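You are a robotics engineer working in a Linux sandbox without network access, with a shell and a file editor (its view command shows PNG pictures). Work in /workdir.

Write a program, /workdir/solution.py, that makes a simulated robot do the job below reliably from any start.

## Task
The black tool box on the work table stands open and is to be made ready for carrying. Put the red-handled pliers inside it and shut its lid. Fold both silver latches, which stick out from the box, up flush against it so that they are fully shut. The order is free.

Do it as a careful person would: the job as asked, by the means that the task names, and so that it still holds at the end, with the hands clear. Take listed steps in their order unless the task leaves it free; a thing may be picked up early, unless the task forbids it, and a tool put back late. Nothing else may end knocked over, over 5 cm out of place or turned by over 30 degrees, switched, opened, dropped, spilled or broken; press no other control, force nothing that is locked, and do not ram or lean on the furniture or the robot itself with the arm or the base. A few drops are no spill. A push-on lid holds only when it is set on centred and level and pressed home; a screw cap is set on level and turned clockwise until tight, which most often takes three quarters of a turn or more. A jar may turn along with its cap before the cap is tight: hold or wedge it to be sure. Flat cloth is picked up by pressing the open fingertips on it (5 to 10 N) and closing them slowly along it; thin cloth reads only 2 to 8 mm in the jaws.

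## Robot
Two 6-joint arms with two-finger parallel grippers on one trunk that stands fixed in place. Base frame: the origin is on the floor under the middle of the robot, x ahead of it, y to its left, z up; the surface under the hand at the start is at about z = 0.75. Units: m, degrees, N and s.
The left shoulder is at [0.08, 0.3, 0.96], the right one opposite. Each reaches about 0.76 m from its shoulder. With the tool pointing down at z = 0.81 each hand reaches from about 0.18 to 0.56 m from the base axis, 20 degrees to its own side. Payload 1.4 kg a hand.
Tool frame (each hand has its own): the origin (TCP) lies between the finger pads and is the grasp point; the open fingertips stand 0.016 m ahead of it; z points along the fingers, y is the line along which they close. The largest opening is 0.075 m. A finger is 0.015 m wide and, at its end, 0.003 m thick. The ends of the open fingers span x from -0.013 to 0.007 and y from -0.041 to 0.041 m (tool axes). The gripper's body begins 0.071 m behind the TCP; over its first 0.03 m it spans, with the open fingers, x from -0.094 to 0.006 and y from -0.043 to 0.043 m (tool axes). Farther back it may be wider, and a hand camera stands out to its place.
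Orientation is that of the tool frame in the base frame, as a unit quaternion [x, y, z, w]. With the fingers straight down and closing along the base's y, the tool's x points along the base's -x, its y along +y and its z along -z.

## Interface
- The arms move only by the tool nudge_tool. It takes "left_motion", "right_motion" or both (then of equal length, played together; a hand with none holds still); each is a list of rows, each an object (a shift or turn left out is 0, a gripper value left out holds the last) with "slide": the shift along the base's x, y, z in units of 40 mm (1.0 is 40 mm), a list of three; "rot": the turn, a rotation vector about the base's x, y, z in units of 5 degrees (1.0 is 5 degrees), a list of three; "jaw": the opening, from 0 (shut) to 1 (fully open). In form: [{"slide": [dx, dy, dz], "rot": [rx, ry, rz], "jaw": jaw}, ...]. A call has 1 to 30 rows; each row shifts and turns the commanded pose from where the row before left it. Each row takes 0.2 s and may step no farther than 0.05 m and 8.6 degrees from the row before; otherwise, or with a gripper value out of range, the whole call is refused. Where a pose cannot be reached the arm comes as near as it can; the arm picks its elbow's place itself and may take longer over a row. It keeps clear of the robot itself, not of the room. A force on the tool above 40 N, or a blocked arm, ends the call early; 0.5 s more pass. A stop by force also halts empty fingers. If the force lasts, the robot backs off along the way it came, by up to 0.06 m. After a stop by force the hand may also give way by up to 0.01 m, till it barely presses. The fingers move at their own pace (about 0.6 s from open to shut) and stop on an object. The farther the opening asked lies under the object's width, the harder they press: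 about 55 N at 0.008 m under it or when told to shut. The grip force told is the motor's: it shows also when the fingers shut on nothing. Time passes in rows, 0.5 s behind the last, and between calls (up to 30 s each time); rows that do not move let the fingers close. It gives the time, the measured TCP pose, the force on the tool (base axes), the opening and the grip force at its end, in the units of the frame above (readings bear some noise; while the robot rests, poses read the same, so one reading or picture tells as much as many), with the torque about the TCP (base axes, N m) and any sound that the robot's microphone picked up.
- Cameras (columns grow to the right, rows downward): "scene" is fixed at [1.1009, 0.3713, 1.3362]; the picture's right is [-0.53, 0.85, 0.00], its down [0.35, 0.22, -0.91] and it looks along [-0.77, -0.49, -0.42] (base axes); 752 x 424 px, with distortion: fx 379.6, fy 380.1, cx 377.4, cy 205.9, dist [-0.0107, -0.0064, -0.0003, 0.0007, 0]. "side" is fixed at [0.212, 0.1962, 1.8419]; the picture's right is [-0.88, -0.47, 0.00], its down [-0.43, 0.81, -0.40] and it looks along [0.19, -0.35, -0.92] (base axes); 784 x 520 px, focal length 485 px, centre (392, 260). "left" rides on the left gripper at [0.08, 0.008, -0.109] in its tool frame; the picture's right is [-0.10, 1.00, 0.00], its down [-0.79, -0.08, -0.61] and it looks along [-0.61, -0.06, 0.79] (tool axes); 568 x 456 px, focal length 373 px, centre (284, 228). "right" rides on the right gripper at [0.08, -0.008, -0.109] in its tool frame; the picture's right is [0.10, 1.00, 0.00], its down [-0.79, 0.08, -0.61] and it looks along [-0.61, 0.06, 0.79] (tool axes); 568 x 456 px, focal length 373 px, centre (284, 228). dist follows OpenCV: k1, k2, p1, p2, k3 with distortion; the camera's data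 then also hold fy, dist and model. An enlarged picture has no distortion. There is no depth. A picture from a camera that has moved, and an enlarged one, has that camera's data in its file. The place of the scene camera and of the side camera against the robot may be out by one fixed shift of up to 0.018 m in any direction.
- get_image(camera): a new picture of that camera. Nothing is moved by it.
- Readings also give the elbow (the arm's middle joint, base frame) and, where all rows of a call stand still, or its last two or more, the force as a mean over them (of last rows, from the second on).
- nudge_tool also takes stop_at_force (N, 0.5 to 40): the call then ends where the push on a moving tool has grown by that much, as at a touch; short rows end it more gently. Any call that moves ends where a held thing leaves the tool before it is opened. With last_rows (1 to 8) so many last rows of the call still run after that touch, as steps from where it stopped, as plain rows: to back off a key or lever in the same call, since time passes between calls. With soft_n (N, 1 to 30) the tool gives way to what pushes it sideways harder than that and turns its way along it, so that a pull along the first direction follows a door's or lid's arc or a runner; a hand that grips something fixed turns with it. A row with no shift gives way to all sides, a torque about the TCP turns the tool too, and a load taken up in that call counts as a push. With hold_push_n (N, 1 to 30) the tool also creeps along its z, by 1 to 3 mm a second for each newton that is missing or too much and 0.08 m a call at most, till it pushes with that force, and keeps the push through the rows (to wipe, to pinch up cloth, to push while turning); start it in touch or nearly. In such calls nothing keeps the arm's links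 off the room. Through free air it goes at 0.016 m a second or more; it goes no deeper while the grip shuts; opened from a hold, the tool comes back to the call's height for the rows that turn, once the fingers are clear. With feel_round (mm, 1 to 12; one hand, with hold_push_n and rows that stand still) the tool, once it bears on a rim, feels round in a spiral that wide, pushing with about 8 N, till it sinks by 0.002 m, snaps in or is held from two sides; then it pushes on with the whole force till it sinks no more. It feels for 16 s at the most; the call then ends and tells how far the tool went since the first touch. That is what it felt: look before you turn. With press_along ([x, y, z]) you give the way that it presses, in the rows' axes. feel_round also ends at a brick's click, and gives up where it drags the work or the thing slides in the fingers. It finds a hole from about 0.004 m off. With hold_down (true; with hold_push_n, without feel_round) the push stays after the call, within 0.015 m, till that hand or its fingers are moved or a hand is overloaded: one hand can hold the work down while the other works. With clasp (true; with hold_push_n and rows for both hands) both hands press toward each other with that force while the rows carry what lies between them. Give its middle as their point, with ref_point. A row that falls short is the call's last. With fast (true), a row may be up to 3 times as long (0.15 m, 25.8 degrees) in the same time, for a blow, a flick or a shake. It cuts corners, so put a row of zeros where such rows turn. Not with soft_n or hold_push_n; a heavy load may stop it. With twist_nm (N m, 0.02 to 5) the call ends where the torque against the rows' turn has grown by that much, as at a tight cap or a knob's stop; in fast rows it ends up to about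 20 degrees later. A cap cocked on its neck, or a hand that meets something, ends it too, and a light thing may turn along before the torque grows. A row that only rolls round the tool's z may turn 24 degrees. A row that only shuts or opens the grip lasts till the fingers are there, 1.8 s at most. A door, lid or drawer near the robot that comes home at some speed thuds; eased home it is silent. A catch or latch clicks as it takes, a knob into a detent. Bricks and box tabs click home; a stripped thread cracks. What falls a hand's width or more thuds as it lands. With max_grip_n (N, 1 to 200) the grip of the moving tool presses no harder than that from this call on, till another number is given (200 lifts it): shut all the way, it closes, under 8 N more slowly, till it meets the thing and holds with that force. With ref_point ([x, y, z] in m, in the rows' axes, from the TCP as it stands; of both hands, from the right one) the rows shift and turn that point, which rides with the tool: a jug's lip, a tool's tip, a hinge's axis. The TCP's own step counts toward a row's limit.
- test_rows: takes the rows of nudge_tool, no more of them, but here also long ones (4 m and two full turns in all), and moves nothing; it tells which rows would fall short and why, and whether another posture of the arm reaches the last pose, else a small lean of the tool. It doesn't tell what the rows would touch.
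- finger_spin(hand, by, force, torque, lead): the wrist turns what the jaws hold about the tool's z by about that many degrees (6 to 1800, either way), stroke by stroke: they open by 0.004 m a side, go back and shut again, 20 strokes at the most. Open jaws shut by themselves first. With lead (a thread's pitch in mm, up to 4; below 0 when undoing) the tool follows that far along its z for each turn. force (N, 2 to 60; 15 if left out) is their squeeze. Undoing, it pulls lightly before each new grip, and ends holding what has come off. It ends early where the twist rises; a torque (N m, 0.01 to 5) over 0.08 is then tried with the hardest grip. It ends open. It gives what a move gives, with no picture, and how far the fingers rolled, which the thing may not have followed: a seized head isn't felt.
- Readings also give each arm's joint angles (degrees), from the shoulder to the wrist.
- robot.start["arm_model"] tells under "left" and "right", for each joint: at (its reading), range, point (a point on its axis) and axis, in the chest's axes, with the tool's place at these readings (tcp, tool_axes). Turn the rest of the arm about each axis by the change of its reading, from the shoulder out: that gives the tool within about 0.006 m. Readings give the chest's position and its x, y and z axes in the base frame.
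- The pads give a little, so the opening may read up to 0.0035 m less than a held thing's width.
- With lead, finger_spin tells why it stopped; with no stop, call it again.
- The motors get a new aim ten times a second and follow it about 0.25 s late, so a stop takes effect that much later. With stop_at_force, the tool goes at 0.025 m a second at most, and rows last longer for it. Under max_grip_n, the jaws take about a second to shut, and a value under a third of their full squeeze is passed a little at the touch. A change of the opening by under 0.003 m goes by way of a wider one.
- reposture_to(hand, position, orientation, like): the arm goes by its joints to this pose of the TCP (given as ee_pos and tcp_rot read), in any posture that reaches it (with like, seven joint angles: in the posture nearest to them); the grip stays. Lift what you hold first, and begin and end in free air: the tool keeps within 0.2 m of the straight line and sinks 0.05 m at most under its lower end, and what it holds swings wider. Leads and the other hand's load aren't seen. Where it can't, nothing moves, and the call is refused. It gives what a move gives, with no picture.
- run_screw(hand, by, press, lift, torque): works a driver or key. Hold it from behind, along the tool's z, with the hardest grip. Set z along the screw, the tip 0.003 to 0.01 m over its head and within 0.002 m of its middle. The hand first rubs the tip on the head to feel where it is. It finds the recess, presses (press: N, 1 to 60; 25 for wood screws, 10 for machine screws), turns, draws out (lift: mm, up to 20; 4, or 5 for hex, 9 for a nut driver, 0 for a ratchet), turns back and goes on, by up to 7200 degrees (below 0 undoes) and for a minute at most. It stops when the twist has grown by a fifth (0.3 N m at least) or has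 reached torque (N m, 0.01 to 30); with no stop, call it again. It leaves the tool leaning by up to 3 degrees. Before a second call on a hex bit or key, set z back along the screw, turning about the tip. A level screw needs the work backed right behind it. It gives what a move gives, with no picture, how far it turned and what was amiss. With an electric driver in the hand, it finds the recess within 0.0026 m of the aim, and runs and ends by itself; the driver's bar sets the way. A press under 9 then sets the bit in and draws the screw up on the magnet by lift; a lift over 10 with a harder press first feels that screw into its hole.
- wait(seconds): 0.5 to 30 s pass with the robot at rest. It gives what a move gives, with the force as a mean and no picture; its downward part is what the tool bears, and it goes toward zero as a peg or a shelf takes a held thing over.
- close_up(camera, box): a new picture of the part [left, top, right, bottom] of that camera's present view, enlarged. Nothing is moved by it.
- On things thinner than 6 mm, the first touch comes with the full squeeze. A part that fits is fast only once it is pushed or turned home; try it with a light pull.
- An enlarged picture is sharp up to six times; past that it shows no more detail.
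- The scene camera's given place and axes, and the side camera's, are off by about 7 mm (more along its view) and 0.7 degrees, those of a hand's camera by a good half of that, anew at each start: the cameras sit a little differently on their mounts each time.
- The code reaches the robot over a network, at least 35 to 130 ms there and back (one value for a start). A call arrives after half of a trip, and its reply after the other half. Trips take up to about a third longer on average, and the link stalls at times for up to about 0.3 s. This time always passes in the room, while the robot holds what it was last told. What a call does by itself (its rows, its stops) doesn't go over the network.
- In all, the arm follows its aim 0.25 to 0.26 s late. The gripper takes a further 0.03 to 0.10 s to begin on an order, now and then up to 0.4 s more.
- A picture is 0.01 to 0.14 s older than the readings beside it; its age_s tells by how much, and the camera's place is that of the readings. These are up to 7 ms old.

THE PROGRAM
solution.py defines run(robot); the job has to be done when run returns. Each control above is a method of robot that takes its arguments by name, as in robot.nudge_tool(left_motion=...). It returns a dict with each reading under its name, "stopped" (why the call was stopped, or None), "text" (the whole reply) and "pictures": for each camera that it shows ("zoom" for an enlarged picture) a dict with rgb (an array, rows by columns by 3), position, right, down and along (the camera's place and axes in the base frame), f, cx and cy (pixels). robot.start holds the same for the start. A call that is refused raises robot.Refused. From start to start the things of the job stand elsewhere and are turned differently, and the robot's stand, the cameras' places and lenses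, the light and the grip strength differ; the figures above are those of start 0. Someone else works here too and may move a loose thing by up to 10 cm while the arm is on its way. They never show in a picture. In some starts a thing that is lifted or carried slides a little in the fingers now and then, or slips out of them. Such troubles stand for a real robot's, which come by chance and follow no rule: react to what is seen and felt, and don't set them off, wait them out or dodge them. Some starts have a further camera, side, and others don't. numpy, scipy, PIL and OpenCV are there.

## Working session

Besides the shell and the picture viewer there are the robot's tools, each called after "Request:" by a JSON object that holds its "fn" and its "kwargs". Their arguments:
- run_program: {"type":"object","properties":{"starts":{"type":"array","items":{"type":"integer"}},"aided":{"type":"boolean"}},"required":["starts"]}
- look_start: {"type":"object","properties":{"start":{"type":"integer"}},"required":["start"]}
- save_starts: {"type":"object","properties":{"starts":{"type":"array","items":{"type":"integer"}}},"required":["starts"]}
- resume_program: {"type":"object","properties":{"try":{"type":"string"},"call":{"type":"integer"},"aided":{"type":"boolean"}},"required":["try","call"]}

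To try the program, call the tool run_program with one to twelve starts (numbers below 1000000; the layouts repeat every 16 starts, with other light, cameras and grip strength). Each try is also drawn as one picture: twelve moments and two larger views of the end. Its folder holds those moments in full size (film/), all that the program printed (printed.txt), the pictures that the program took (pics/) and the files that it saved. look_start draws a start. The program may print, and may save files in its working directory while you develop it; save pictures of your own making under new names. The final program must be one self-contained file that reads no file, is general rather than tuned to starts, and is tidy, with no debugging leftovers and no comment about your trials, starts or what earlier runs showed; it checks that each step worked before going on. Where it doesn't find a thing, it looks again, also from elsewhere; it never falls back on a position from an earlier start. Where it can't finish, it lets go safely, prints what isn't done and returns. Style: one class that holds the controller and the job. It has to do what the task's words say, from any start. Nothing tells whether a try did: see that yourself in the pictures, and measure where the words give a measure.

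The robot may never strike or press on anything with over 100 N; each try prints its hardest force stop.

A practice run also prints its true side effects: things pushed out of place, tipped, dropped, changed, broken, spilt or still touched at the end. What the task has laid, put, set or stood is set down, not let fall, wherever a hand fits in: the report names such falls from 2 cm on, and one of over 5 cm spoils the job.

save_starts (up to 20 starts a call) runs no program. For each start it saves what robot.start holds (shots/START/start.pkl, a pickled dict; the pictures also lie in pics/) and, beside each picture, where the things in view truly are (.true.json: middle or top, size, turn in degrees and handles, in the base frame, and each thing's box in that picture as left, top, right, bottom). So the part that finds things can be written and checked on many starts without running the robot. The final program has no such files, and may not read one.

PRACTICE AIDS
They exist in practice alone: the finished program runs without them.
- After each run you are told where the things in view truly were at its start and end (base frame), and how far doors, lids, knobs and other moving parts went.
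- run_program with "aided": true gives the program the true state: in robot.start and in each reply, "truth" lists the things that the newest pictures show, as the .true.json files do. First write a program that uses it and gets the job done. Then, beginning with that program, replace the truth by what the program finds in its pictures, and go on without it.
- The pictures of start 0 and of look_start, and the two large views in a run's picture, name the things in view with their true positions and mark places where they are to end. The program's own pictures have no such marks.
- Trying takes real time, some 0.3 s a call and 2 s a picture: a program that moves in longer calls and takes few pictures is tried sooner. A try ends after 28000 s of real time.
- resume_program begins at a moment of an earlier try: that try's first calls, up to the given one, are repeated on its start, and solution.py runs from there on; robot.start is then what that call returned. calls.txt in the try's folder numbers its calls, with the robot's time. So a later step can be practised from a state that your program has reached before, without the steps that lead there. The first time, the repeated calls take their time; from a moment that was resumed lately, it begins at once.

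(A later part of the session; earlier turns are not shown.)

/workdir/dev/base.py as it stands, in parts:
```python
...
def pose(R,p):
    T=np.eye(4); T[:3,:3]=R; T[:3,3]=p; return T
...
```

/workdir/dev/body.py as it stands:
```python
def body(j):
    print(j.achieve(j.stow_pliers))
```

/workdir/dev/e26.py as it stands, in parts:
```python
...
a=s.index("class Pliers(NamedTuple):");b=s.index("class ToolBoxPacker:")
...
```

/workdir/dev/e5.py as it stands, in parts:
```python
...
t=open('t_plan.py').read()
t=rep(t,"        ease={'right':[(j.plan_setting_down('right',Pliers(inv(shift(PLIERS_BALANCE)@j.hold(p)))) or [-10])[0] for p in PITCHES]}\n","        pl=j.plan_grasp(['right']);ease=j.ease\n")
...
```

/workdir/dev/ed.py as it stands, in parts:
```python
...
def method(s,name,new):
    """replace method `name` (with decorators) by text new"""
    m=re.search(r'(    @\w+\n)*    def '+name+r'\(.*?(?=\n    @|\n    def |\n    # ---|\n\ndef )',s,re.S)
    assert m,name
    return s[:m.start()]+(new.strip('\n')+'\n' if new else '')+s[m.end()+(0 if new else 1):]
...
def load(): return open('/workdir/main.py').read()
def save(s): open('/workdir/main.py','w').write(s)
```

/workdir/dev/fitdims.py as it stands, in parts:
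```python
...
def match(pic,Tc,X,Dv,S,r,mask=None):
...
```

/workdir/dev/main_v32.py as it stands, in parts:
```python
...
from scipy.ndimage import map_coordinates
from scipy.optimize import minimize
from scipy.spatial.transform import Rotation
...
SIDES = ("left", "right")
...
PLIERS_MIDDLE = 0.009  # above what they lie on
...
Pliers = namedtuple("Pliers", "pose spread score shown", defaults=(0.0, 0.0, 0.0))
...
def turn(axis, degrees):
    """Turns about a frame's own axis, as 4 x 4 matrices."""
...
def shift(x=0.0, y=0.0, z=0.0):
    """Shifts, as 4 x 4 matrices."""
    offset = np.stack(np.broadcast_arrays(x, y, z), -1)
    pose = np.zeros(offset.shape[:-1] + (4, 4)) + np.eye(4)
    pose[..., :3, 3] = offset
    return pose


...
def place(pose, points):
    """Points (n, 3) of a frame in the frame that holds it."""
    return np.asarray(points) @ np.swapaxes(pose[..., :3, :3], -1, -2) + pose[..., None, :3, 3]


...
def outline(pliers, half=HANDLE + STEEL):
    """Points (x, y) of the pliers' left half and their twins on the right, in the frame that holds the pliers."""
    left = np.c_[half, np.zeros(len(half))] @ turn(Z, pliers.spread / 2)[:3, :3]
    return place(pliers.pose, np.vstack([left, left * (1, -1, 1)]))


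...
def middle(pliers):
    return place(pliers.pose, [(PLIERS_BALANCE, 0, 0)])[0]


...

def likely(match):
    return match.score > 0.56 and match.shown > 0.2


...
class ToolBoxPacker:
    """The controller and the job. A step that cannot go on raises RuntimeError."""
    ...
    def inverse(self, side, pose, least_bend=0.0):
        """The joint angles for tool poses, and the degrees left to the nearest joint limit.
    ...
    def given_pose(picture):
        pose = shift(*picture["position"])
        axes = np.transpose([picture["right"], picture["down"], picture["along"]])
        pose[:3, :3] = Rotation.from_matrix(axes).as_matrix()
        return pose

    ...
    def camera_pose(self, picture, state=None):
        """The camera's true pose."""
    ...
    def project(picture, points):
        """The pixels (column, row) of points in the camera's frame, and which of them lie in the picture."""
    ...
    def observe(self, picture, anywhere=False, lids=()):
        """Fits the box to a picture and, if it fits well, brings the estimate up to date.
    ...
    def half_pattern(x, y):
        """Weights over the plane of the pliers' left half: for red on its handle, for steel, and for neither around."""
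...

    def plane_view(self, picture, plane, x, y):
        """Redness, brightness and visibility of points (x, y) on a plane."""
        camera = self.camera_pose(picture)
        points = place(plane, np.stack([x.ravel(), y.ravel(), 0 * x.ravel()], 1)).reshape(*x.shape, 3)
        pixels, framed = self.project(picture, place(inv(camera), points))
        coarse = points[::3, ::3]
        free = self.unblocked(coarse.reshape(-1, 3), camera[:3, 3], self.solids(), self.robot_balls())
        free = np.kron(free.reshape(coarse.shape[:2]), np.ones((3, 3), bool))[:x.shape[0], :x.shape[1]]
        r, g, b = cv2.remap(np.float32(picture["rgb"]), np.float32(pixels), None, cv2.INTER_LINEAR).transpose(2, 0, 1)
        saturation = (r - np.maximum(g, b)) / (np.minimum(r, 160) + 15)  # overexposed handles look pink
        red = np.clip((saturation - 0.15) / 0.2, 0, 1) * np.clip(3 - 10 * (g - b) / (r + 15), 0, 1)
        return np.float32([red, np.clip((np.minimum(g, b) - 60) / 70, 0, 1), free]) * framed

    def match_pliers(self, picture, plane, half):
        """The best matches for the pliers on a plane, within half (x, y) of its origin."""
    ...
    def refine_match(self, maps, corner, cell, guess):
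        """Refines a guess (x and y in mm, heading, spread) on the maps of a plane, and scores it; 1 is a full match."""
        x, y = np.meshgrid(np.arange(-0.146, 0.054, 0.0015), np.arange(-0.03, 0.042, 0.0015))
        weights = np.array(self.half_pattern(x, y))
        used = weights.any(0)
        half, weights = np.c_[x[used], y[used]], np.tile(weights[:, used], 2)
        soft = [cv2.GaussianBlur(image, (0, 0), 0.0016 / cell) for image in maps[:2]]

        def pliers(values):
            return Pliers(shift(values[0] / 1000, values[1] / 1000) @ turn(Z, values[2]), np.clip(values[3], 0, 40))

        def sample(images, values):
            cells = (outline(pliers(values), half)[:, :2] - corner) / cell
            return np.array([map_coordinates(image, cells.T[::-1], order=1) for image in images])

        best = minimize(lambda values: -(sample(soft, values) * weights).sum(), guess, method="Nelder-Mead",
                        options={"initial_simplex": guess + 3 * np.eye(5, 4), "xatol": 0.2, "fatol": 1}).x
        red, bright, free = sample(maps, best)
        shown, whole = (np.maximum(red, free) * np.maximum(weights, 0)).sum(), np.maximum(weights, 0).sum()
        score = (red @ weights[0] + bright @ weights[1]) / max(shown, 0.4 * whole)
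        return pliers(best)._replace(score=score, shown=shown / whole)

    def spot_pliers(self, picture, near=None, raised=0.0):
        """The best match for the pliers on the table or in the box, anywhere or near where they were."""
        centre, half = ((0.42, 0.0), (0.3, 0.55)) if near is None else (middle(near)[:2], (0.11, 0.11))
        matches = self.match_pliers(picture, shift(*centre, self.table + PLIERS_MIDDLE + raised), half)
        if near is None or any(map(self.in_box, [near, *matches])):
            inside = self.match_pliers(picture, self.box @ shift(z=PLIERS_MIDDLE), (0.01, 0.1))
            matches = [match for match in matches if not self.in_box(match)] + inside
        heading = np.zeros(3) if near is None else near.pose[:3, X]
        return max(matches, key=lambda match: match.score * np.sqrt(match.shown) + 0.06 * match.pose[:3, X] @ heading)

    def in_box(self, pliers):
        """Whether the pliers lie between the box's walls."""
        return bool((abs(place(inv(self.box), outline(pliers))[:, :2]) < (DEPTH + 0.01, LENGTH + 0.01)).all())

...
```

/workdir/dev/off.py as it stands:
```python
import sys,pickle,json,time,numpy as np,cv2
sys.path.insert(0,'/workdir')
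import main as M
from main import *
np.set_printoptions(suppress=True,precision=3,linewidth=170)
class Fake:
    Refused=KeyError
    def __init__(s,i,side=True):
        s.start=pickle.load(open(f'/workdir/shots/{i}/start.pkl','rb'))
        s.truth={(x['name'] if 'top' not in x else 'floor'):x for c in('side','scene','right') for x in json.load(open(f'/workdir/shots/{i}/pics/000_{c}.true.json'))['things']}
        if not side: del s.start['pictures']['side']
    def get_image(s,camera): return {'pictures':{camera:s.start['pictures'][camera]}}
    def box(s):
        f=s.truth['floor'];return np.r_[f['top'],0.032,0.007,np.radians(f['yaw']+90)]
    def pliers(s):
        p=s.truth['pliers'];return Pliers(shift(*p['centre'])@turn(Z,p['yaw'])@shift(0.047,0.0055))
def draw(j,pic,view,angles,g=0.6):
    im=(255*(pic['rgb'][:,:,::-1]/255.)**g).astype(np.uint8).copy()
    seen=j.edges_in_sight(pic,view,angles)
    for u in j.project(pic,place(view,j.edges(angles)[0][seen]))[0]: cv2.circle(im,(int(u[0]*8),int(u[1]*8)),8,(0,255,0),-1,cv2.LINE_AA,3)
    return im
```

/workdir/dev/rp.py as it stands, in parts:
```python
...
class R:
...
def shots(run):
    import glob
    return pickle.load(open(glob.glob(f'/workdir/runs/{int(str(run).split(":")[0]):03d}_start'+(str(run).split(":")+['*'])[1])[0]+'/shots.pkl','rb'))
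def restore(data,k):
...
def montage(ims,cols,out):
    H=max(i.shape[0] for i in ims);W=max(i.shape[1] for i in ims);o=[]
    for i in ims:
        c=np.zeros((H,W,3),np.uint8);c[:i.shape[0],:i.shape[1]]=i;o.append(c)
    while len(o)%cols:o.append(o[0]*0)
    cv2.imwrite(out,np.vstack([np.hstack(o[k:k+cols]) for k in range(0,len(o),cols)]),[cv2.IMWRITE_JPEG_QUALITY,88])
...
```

View /workdir/v/a.jpg

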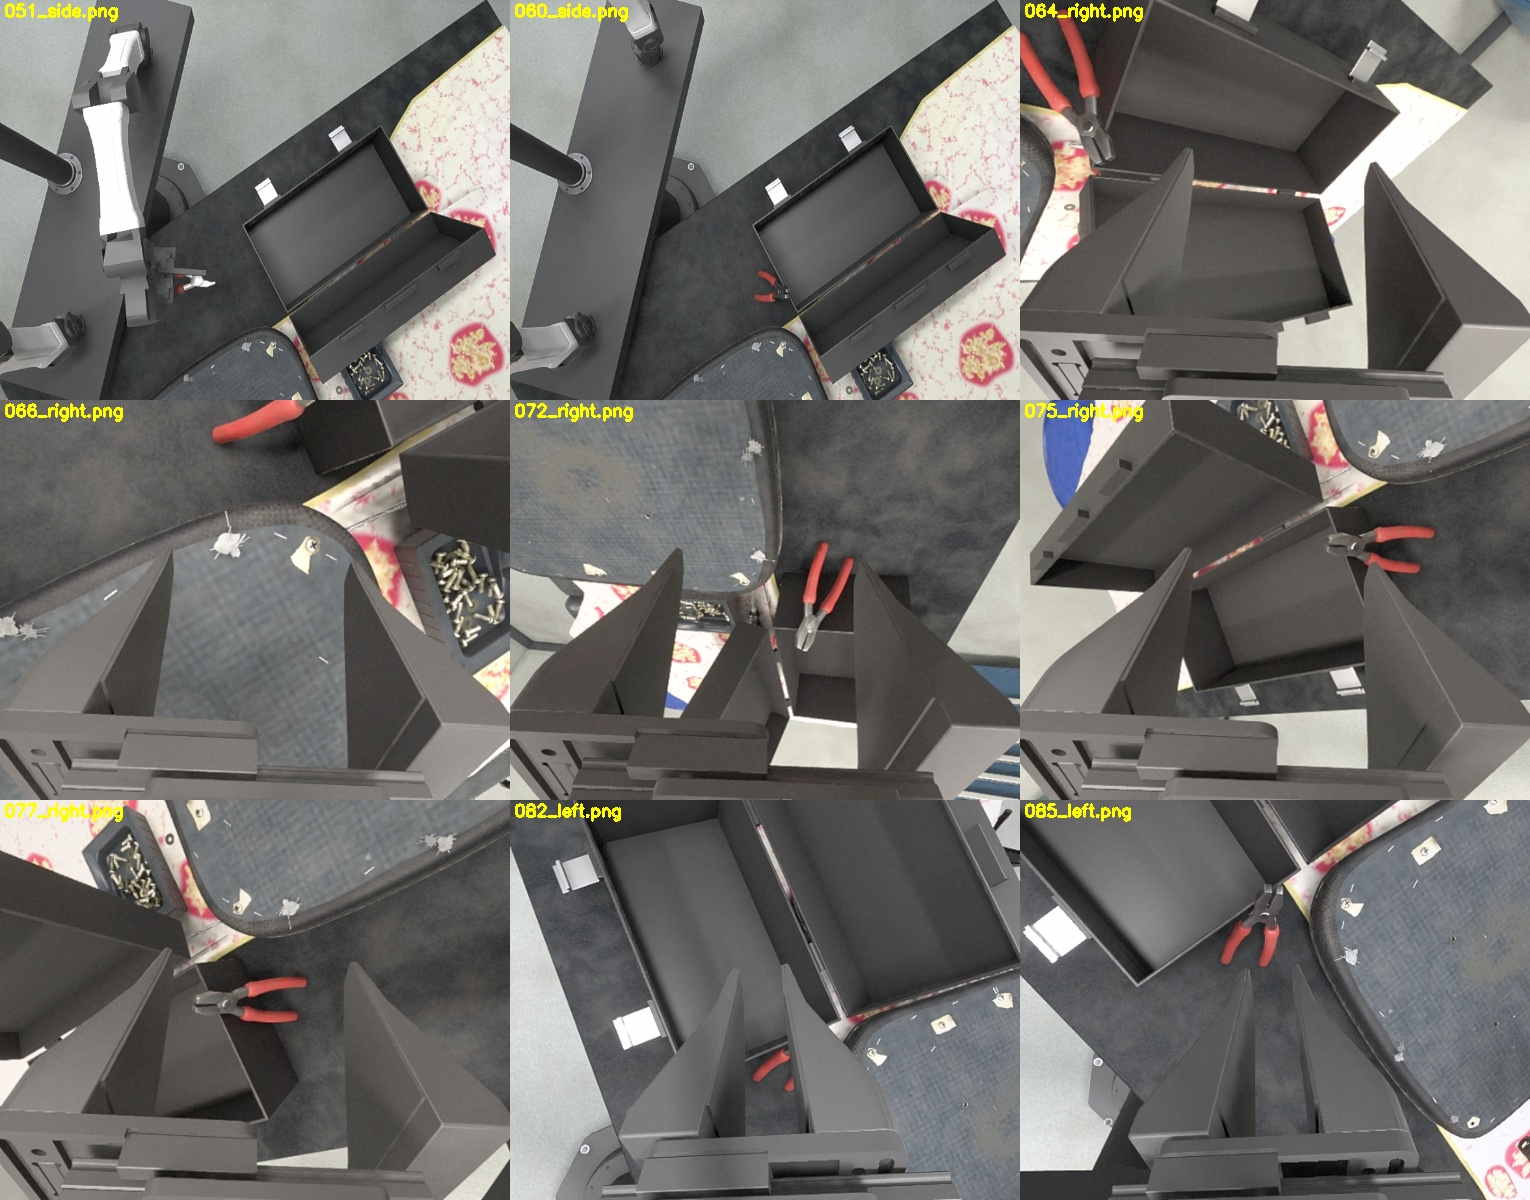

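```bash
cd /workdir && grep -H "held thing left" runs/*/log.txt | grep " tip " | sed -E 's/ err .*stopped in row ([0-9]+).*\| lid.* pl /  row \1 pl /' | cut -c1-170; ls -d runs/*_start* | wc -l; cat dev/mkres.py; cat dev/rp.py; cat dev/ed.py
```

```text
runs/011_start6/log.txt:      r t62.2 n18 tip [-0.122 -0.413  0.137]  row 15 pl [0.47, -0.269, 0.758] 112.0 tilt 1
runs/019_start213/log.txt:      l t95.9 n18 tip [-0.112 -0.361  0.083]  row 10 pl [0.295, -0.134, 0.758] 13.0 tilt 1
runs/019_start213/log.txt:      r t203.4 n21 tip [-0.126 -0.367  0.072]  row 13 pl [0.277, -0.116, 0.758] -24.0 tilt 1
runs/025_start226/log.txt:      r t94.6 n19 tip [ 0.017 -0.298  0.153]  row 16 pl [0.378, -0.152, 0.758] -130.0 tilt 1
runs/026_start233/log.txt:    r t222.4 n22 tip [0.033 0.01  0.086]  row 19 pl [0.651, 0.032, 0.768] -129.0 tilt 1
runs/027_start242/log.txt:      r t100.1 n18 tip [-0.039 -0.357  0.098]  row 12 pl [0.327, -0.162, 0.758] -129.0 tilt 1
runs/028_start244/log.txt:      l t103.3 n18 tip [-0.177 -0.35   0.083]  row 10 pl [0.282, -0.108, 0.758] -174.0 tilt 1
runs/030_start267/log.txt:      l t97.8 n26 tip [-0.149 -0.302  0.133]  row 22 pl [0.279, -0.037, 0.758] -2.0 tilt 1
runs/032_start267/log.txt:      l t93.1 n22 tip [-0.082 -0.323  0.085]  row 14 pl [0.264, -0.099, 0.758] 2.0 tilt 1
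runs/033_start282/log.txt:    l t91.8 n21 tip [-0.102 -0.305  0.095]  row 13 pl [0.291, -0.105, 0.758] -103.0 tilt 1
runs/033_start282/log.txt:    l t155.1 n21 tip [-0.111 -0.303  0.115]  row 15 pl [0.286, -0.1, 0.758] -102.0 tilt 1
runs/033_start282/log.txt:    l t214.6 n21 tip [-0.12  -0.3    0.073]  row 12 pl [0.281, -0.092, 0.758] -101.0 tilt 1
runs/033_start297/log.txt:    l t240.4 n22 tip [ 0.017 -0.026  0.08 ]  row 19 pl [0.621, 0.02, 0.767] 24.0 tilt 3
runs/034_start300/log.txt:    r t85.6 n21 tip [-0.059 -0.375  0.183]  row 21 pl [0.533, -0.239, 0.758] 94.0 tilt 1
runs/034_start300/log.txt:    r t141.9 n21 tip [-0.06  -0.378  0.183]  row 21 pl [0.537, -0.243, 0.758] 98.0 tilt 1
runs/034_start300/log.txt:    r t233.4 n22 tip [ 0.032 -0.047  0.071]  row 21 pl [0.634, 0.084, 0.766] -76.0 tilt 1
165
# python mkres.py 15:110 k body.py  -> solution.py that restores the state of picture k and runs body(j)
import sys,pickle,base64,zlib,numpy as np
from rp import shots
start,sh=shots(sys.argv[1]);cam,p,png,keep,truth=pickle.loads(sh[int(sys.argv[2])])
start=dict(start);start['pictures']={k:{**v,'rgb':np.zeros_like(v['rgb'])} for k,v in start['pictures'].items()}
blob=base64.b64encode(zlib.compress(pickle.dumps((start,keep)))).decode()
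s=open('/workdir/main.py').read()+open('/workdir/dev/log.py').read().replace('@NOSIDE@','False')+'\n'+open(sys.argv[3]).read()+f'''
import base64,zlib
class Shim:
    def __init__(s,r,start): s.r=r;s.start=start
    def __getattr__(s,n): return getattr(s.r,n)
def run(robot):
    start,keep=pickle.loads(zlib.decompress(base64.b64decode({blob!r})))
    j=Dev(Shim(robot,start))
    for a,v in keep.items(): setattr(j,a,v)
    j.pliers=j.pliers and Pliers(*j.pliers);j.load={{k:v and Pliers(*v) for k,v in j.load.items()}}
    j.reading=robot.start if 'left_ee_pos' in robot.start else j.reading
    j.aim={{s:j.read_pose(s) for s in SIDES}}
    try: body(j)
    except Exception: L(traceback.format_exc()); print(traceback.format_exc()[-600:])
    pickle.dump((start, j.shots), open('shots.pkl', 'wb'))
'''
open('/workdir/solution.py','w').write(s)
import sys,pickle,time,numpy as np,cv2
sys.path.insert(0,'/workdir')
from main import *
from off import draw
class R:
    Refused=KeyError
    def __init__(s,start): s.start=start
def shots(run):
    import glob
    return pickle.load(open(glob.glob(f'/workdir/runs/{int(str(run).split(":")[0]):03d}_start'+(str(run).split(":")+['*'])[1])[0]+'/shots.pkl','rb'))
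def restore(data,k):
    cam,p,png,keep,truth=pickle.loads(data[1][k]);j=ToolBoxPacker(R(data[0]))
    C=j.covariance
    for a,v in keep.items(): setattr(j,a,v)
    if len(j.state)==7:
        j.state=np.vstack([j.state,np.zeros(6)]);C=np.eye(48)*1e-8;C[:42,:42]=j.covariance;j.covariance=C
    j.pliers=j.pliers and Pliers(*j.pliers);j.load={k:v and Pliers(*v) for k,v in j.load.items()}
    p['rgb']=cv2.imdecode(png,1)
    p['light']=cv2.GaussianBlur(np.log(p['rgb'].astype(np.float32).mean(2)+12),(0,0),0.7)
    return j,p,truth
def montage(ims,cols,out):
    H=max(i.shape[0] for i in ims);W=max(i.shape[1] for i in ims);o=[]
    for i in ims:
        c=np.zeros((H,W,3),np.uint8);c[:i.shape[0],:i.shape[1]]=i;o.append(c)
    while len(o)%cols:o.append(o[0]*0)
    cv2.imwrite(out,np.vstack([np.hstack(o[k:k+cols]) for k in range(0,len(o),cols)]),[cv2.IMWRITE_JPEG_QUALITY,88])
if __name__=='__main__':
    d=shots(sys.argv[1]);ims=[]
    for k in map(int,sys.argv[3:]):
        j,p,t=restore(d,k)
        im=draw(j,p,inv(j.camera_pose(p))@j.box,j.angles) if j.box_found else p['rgb'][:,:,::-1].copy()
        if 'b' in sys.argv[2]:
            P=np.array([(0.17,y,z) for y in np.arange(-.44,.44,.01) for z in(0.8,0.87)])
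            u,ok=j.project(p,place(inv(j.camera_pose(p)),P))
            for a in u[ok]: cv2.circle(im,(int(a[0]),int(a[1])),1,(255,0,255),-1)
        cv2.putText(im,f"#{k} {p['name']}",(4,16),0,0.5,(0,255,255),1);ims.append(im)
    montage(ims,int(sys.argv[2][0]),'/workdir/v/a.jpg')
import re
def method(s,name,new):
    """replace method `name` (with decorators) by text new"""
    m=re.search(r'(    @\w+\n)*    def '+name+r'\(.*?(?=\n    @|\n    def |\n    # ---|\n\ndef )',s,re.S)
    assert m,name
    return s[:m.start()]+(new.strip('\n')+'\n' if new else '')+s[m.end()+(0 if new else 1):]
def rep(s,a,b):
    assert s.count(a)==1,(s.count(a),a)
    return s.replace(a,b)
def load(): return open('/workdir/main.py').read()
def save(s): open('/workdir/main.py','w').write(s)
```

```bash
cd /workdir && cat runs/036_start707077/pics/072_right.json; cat runs/036_start707077/pics/060_side.json; python -c "import scipy;print(scipy.__version__)"; sed -n 330,346p main.py; sed -n 840,858p main.py; cat dev/off.py | head -30; python - <<'E'
import pickle
import sys; sys.path.insert(0,'/workdir/dev')
from rp import *
d=shots('34:300'); j,p,t=restore(d,7); print(t['pliers'])
E
```

```text
{"position": [0.1692, -0.3822, 1.146], "right": [-0.5784, 0.8002, -0.1584], "down": [0.4357, 0.4672, 0.7694], "along": [0.6896, 0.376, -0.6189], "f": 372.9, "cx": 284.0, "cy": 228.0, "age_s": 0.11}{"position": [0.4548, -0.0906, 1.9586], "right": [0.9706, 0.2408, 0.0], "down": [0.2389, -0.9629, -0.1258], "along": [-0.0303, 0.1221, -0.9921], "f": 686.4, "cx": 392.0, "cy": 260.0, "age_s": 0.096}1.16.1
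    @property
    def box(self):
        return self.box_from(self.state[0])

    @property
    def table(self):
        """The table's height: that of the box's lower end."""
        if not self.box_found:
            return TABLE
        return place(self.box, [(0, -LENGTH, BOTTOM), (0, LENGTH, BOTTOM)])[:, Z].min()

    def solids(self, angles=None, box=None, floor=0.0):
        """The frames, half sizes and names of all that is in the way, with the table raised by floor."""
        low, high = np.transpose(TRUNK + (((-2, -2, 0), (2, 2, self.table + floor)),), (1, 0, 2))
        frames, halves, names = shift(*((low + high) / 2).T), (high - low) / 2, np.array(["trunk", "trunk", "table"])
        for frame in self.obstacles:
            frames, halves = np.vstack([frames, [frame]]), np.vstack([halves, OBSTACLE])
    def predict(self, picture, state):
        """The box's pose in the camera's frame, and how it changes with the state."""
        def view(values):
            return inv(self.camera_pose(picture, values)) @ self.box_from(values[0])

        expected = view(state)
        changes = 1e-5 * np.eye(state.size).reshape(-1, *state.shape)
        return expected, np.transpose([to_vector(inv(expected) @ view(state + change)) for change in changes]) / 1e-5

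    def loosen(self, row, spread):
        """Adds uncertainty to six values of the state."""
        index = 6 * ROWS[row] + np.arange(6)
        self.covariance[index, index] += np.square(spread)

    def box_may_have_slid(self, distance):
        self.loosen("box", (distance, distance, 0, 0, 0, 5 * distance))

    def fuse(self, picture, fit, limit=np.inf):
        """Takes a fit into the estimate by an iterated Kalman step; False if it is too far off for that."""
import sys,pickle,json,time,numpy as np,cv2
sys.path.insert(0,'/workdir')
import main as M
from main import *
np.set_printoptions(suppress=True,precision=3,linewidth=170)
class Fake:
    Refused=KeyError
    def __init__(s,i,side=True):
        s.start=pickle.load(open(f'/workdir/shots/{i}/start.pkl','rb'))
        s.truth={(x['name'] if 'top' not in x else 'floor'):x for c in('side','scene','right') for x in json.load(open(f'/workdir/shots/{i}/pics/000_{c}.true.json'))['things']}
        if not side: del s.start['pictures']['side']
    def get_image(s,camera): return {'pictures':{camera:s.start['pictures'][camera]}}
    def box(s):
        f=s.truth['floor'];return np.r_[f['top'],0.032,0.007,np.radians(f['yaw']+90)]
    def pliers(s):
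        p=s.truth['pliers'];return Pliers(shift(*p['centre'])@turn(Z,p['yaw'])@shift(0.047,0.0055))
def draw(j,pic,view,angles,g=0.6):
    im=(255*(pic['rgb'][:,:,::-1]/255.)**g).astype(np.uint8).copy()
    seen=j.edges_in_sight(pic,view,angles)
    for u in j.project(pic,place(view,j.edges(angles)[0][seen]))[0]: cv2.circle(im,(int(u[0]*8),int(u[1]*8)),8,(0,255,0),-1,cv2.LINE_AA,3)
    return im
{'name': 'pliers', 'centre': [0.534, -0.234, 0.758], 'size': [0.173, 0.04, 0.016], 'yaw': 90.0, 'tilt': 1, 'foot_top_z': [0.748, 0.767], 'handles': [[0.526, -0.274, 0.757]]}
```

```bash
cd /workdir/dev && cat > e33.py <<'E'
from ed import *
s=open('/workdir/dev/main_v32.py').read()
s=rep(s,"from scipy.optimize import minimize","from scipy.optimize import differential_evolution, minimize")
s=rep(s,"""    left = np.c_[half, np.zeros(len(half))] @ turn(Z, pliers.spread / 2)[:3, :3]
    return place(pliers.pose, np.vstack([left, left * (1, -1, 1)]))
""","""    left = np.c_[half, np.zeros(len(half))] @ turn(Z, pliers.spread / 2)[..., :3, :3]
    return place(pliers.pose, np.concatenate([left, left * (1, -1, 1)], -2))
""")
s=rep(s,"""def likely(match):""",'''def tints(rgb):
    """How red and how bright the pixels are, each from 0 to 1."""
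    r, g, b = np.float32(rgb).transpose(2, 0, 1)
    saturation = (r - np.maximum(g, b)) / (np.minimum(r, 160) + 15)  # overexposed handles look pink
    red = np.clip((saturation - 0.15) / 0.2, 0, 1) * np.clip(3 - 10 * (g - b) / (r + 15), 0, 1)
    return red, np.clip((np.minimum(g, b) - 60) / 70, 0, 1)


def likely(match):''')
s=rep(s,"""        r, g, b = cv2.remap(np.float32(picture["rgb"]), np.float32(pixels), None, cv2.INTER_LINEAR).transpose(2, 0, 1)
        saturation = (r - np.maximum(g, b)) / (np.minimum(r, 160) + 15)  # overexposed handles look pink
        red = np.clip((saturation - 0.15) / 0.2, 0, 1) * np.clip(3 - 10 * (g - b) / (r + 15), 0, 1)
        return np.float32([red, np.clip((np.minimum(g, b) - 60) / 70, 0, 1), free]) * framed
""","""        rgb = cv2.remap(np.float32(picture["rgb"]), np.float32(pixels), None, cv2.INTER_LINEAR)
        return np.float32([*tints(rgb), free]) * framed
""")
s=rep(s,'''    def plane_view(self''','''    def pattern_points(self, step):
        """Points (x, y) of the left half's pattern, and the weights for red and for steel of them and their twins."""
        x, y = np.meshgrid(np.arange(-0.146, 0.054, step), np.arange(-0.03, 0.042, step))
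        weights = np.array(self.half_pattern(x, y))
        used = weights.any(0)
        return np.c_[x[used], y[used]], np.tile(weights[:, used], 2)

    def plane_view(self''')
s=rep(s,"""        x, y = np.meshgrid(np.arange(-0.146, 0.054, 0.0015), np.arange(-0.03, 0.042, 0.0015))
        weights = np.array(self.half_pattern(x, y))
        used = weights.any(0)
        half, weights = np.c_[x[used], y[used]], np.tile(weights[:, used], 2)
""","""        half, weights = self.pattern_points(0.0015)
""")
s=method(s,'spot_pliers','''
    def fit_pliers(self, looks, centre):
        """The pliers, however they lie around the centre (x, y), that match best in looks (picture, camera's pose).

        Their score is that in the third best picture.
        """
        half, weights = self.pattern_points(0.004)
        maps = [cv2.GaussianBlur(np.dstack(tints(picture["rgb"])), (0, 0),
                                 0.002 * picture["f"] / norm(camera[:3, 3] - (*centre, self.table)))
                for picture, camera in looks]

        def pliers(x, y, z, heading, pitch, roll, spread):
            return Pliers(shift(x, y, z) @ turn(Z, heading) @ turn(Y, pitch) @ turn(X, roll) @ shift(0.08), spread)

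        def sample(points):
            for (picture, camera), image in zip(looks, maps):
                pixels, framed = self.project(picture, place(inv(camera), points))
                u, v = np.moveaxis(np.rint(pixels * framed[..., None]).astype(int), -1, 0)
                yield image[v, u] * framed[..., None]

        def scores(values):
            points = outline(pliers(*values), half)
            sums = [(colours * weights.T).sum((-1, -2)) for colours in sample(points)]
            return sums / np.maximum(weights, 0).sum() - 20 * np.maximum(self.table - points[..., Z].min(-1), 0)

        low = np.r_[centre - 0.16, self.table, -270, -90, -90, 0]
        high = np.r_[centre + 0.16, self.table + 0.16, 270, 90, 90, 40]
        values = self.rng.uniform(low, high, (400000, 7))
        redness = sum(colours[:, 0] for colours in sample(values[:, :3]))
        values = values[np.argsort(-redness)[:4000]]
        values = values[np.argsort(-scores(values.T).sum(0))[:120]]
        best = differential_evolution(lambda values: -scores(values).sum(0), list(zip(low, high)), init=values,
                                      strategy="randtobest1bin", maxiter=80, tol=0.002, recombination=0.9,
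                                      polish=False, vectorized=True, updating="deferred", seed=self.rng).x
        return pliers(*best)._replace(score=np.sort(scores(best))[-3], shown=1.0)

    def spot_pliers(self, picture, near=None, raised=0.0):
        """The best match for the pliers on the table or in the box, anywhere or near where they were."""
        centre, half = ((0.42, 0.0), (0.3, 0.55)) if near is None else (middle(near)[:2], (0.11, 0.11))
        matches = self.match_pliers(picture, shift(*centre, self.table + PLIERS_MIDDLE + raised), half)
        if near is None or any(map(self.in_box, [near, *matches])):
            inside = self.match_pliers(picture, self.box @ shift(z=PLIERS_MIDDLE), (0.01, 0.1))
            matches = [match for match in matches if not self.in_box(match)] + inside
        heading = np.zeros(3) if near is None else near.pose[:3, X]
        return max(matches, key=lambda match: match.score * np.sqrt(match.shown) + 0.06 * match.pose[:3, X] @ heading)
''')
save(s)
E
python e33.py && cat > t50.py <<'E'
import sys,json,glob,time,pickle
from rp import *
np.set_printoptions(suppress=True,precision=3,linewidth=170)
j=ToolBoxPacker(R(pickle.load(open('/workdir/shots/5/start.pkl','rb'))))
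def pic(n):
    f=glob.glob(f'/workdir/runs/036_start707077/pics/{n:03d}_*.png')[0]
    p=json.load(open(f[:-3]+'json'));p['rgb']=cv2.imread(f)[:,:,::-1].copy();p['name']=f[:-4].split('_')[-1];p['given']=j.given_pose(p)
    if p['name'] in SIDES: p['joints']=j.inverse(p['name'],p['given']@inv(j.lens_mounts[p['name']]))[0]
    p['light']=cv2.GaussianBlur(np.log(p['rgb'].astype(np.float32).mean(2)+12),(0,0),0.7)
    return p
j.robot_balls=lambda:(np.array([[0,0,5.]]),np.array([0.01]))
looks={}
j.observe(pic(60),True)
for n in (61,60,64,72,75,77,82,85,94,97,99,102,105):
    p=pic(n);ok=j.observe(p);looks[n]=(p,j.camera_pose(p));print(n,bool(ok),j.state[0,:3])
pickle.dump((looks,j.state),open('/tmp/looks.pkl','wb'))
E
cat > t51.py <<'E'
from rp import *
np.set_printoptions(suppress=True,precision=3,linewidth=170)
j=ToolBoxPacker(R(pickle.load(open('/workdir/shots/5/start.pkl','rb'))))
looks,j.state=pickle.load(open('/tmp/looks.pkl','rb'));j.box_found=True
ims=[]
for k,ns in enumerate(((60,61,72,75,77),(60,61,64,72,85),(61,72,75,85),(61,75,77,85),(61,72,77,82))):
  for rep in range(2):
    t=time.time();m=j.fit_pliers([looks[n] for n in ns],np.array([0.45,-0.15])+j.rng.normal(size=2)*.04)
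    print(ns,f'{time.time()-t:.1f}s',place(m.pose,[(-0.047,0,0)])[0],m.pose[:3,X],m.pose[:3,Z],round(m.spread),round(m.score,2))
  if k==0:
    for n in (60,61,64,72,75,85):
        p,c=looks[n];im=p['rgb'][:,:,::-1].copy()
        for u in j.project(p,place(inv(c),outline(m)))[0]: cv2.circle(im,(int(u[0]),int(u[1])),2,(0,255,0),-1)
        ims.append(cv2.resize(im,(510,400)))
montage(ims,3,'/workdir/v/a.jpg')
E
export OMP_NUM_THREADS=1 OPENBLAS_NUM_THREADS=1; python t50.py && python t51.py
```

```text
61 True [0.62  0.055 0.771]
60 True [0.619 0.055 0.771]
64 True [0.617 0.068 0.766]
72 False [0.617 0.068 0.766]
75 True [0.621 0.066 0.766]
77 False [0.621 0.066 0.766]
82 True [0.621 0.066 0.765]
85 True [0.622 0.067 0.766]
94 False [0.622 0.067 0.766]
97 True [0.62  0.069 0.765]
99 True [0.621 0.07  0.765]
102 True [0.622 0.072 0.766]
105 False [0.622 0.072 0.766]
(60, 61, 72, 75, 77) 2.7s [ 0.475 -0.128  0.854] [0.451 0.038 0.892] [-0.881 -0.143  0.451] 3 0.46
(60, 61, 72, 75, 77) 2.7s [ 0.476 -0.129  0.855] [0.458 0.032 0.889] [-0.877 -0.148  0.457] 3 0.49
(60, 61, 64, 72, 85) 2.6s [ 0.484 -0.121  0.839] [0.482 0.033 0.876] [-0.868 -0.119  0.482] 4 0.49
(60, 61, 64, 72, 85) 2.6s [ 0.483 -0.12   0.84 ] [0.455 0.033 0.89 ] [-0.881 -0.126  0.455] 4 0.49
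(61, 72, 75, 85) 2.1s [ 0.483 -0.119  0.838] [0.486 0.058 0.872] [-0.865 -0.112  0.49 ] 4 0.5
(61, 72, 75, 85) 2.1s [ 0.483 -0.119  0.838] [0.483 0.061 0.873] [-0.866 -0.113  0.487] 4 0.5
(61, 75, 77, 85) 1.9s [ 0.483 -0.12   0.838] [0.478 0.042 0.877] [-0.873 -0.085  0.48 ] 4 0.59
(61, 75, 77, 85) 2.0s [ 0.483 -0.12   0.838] [0.476 0.048 0.878] [-0.873 -0.093  0.478] 4 0.6
(61, 72, 77, 82) 2.1s [ 0.484 -0.118  0.837] [0.505 0.076 0.86 ] [-0.856 -0.087  0.51 ] 4 0.39
(61, 72, 77, 82) 2.0s [ 0.484 -0.118  0.835] [0.523 0.091 0.848] [-0.835 -0.147  0.531] 4 0.35
```

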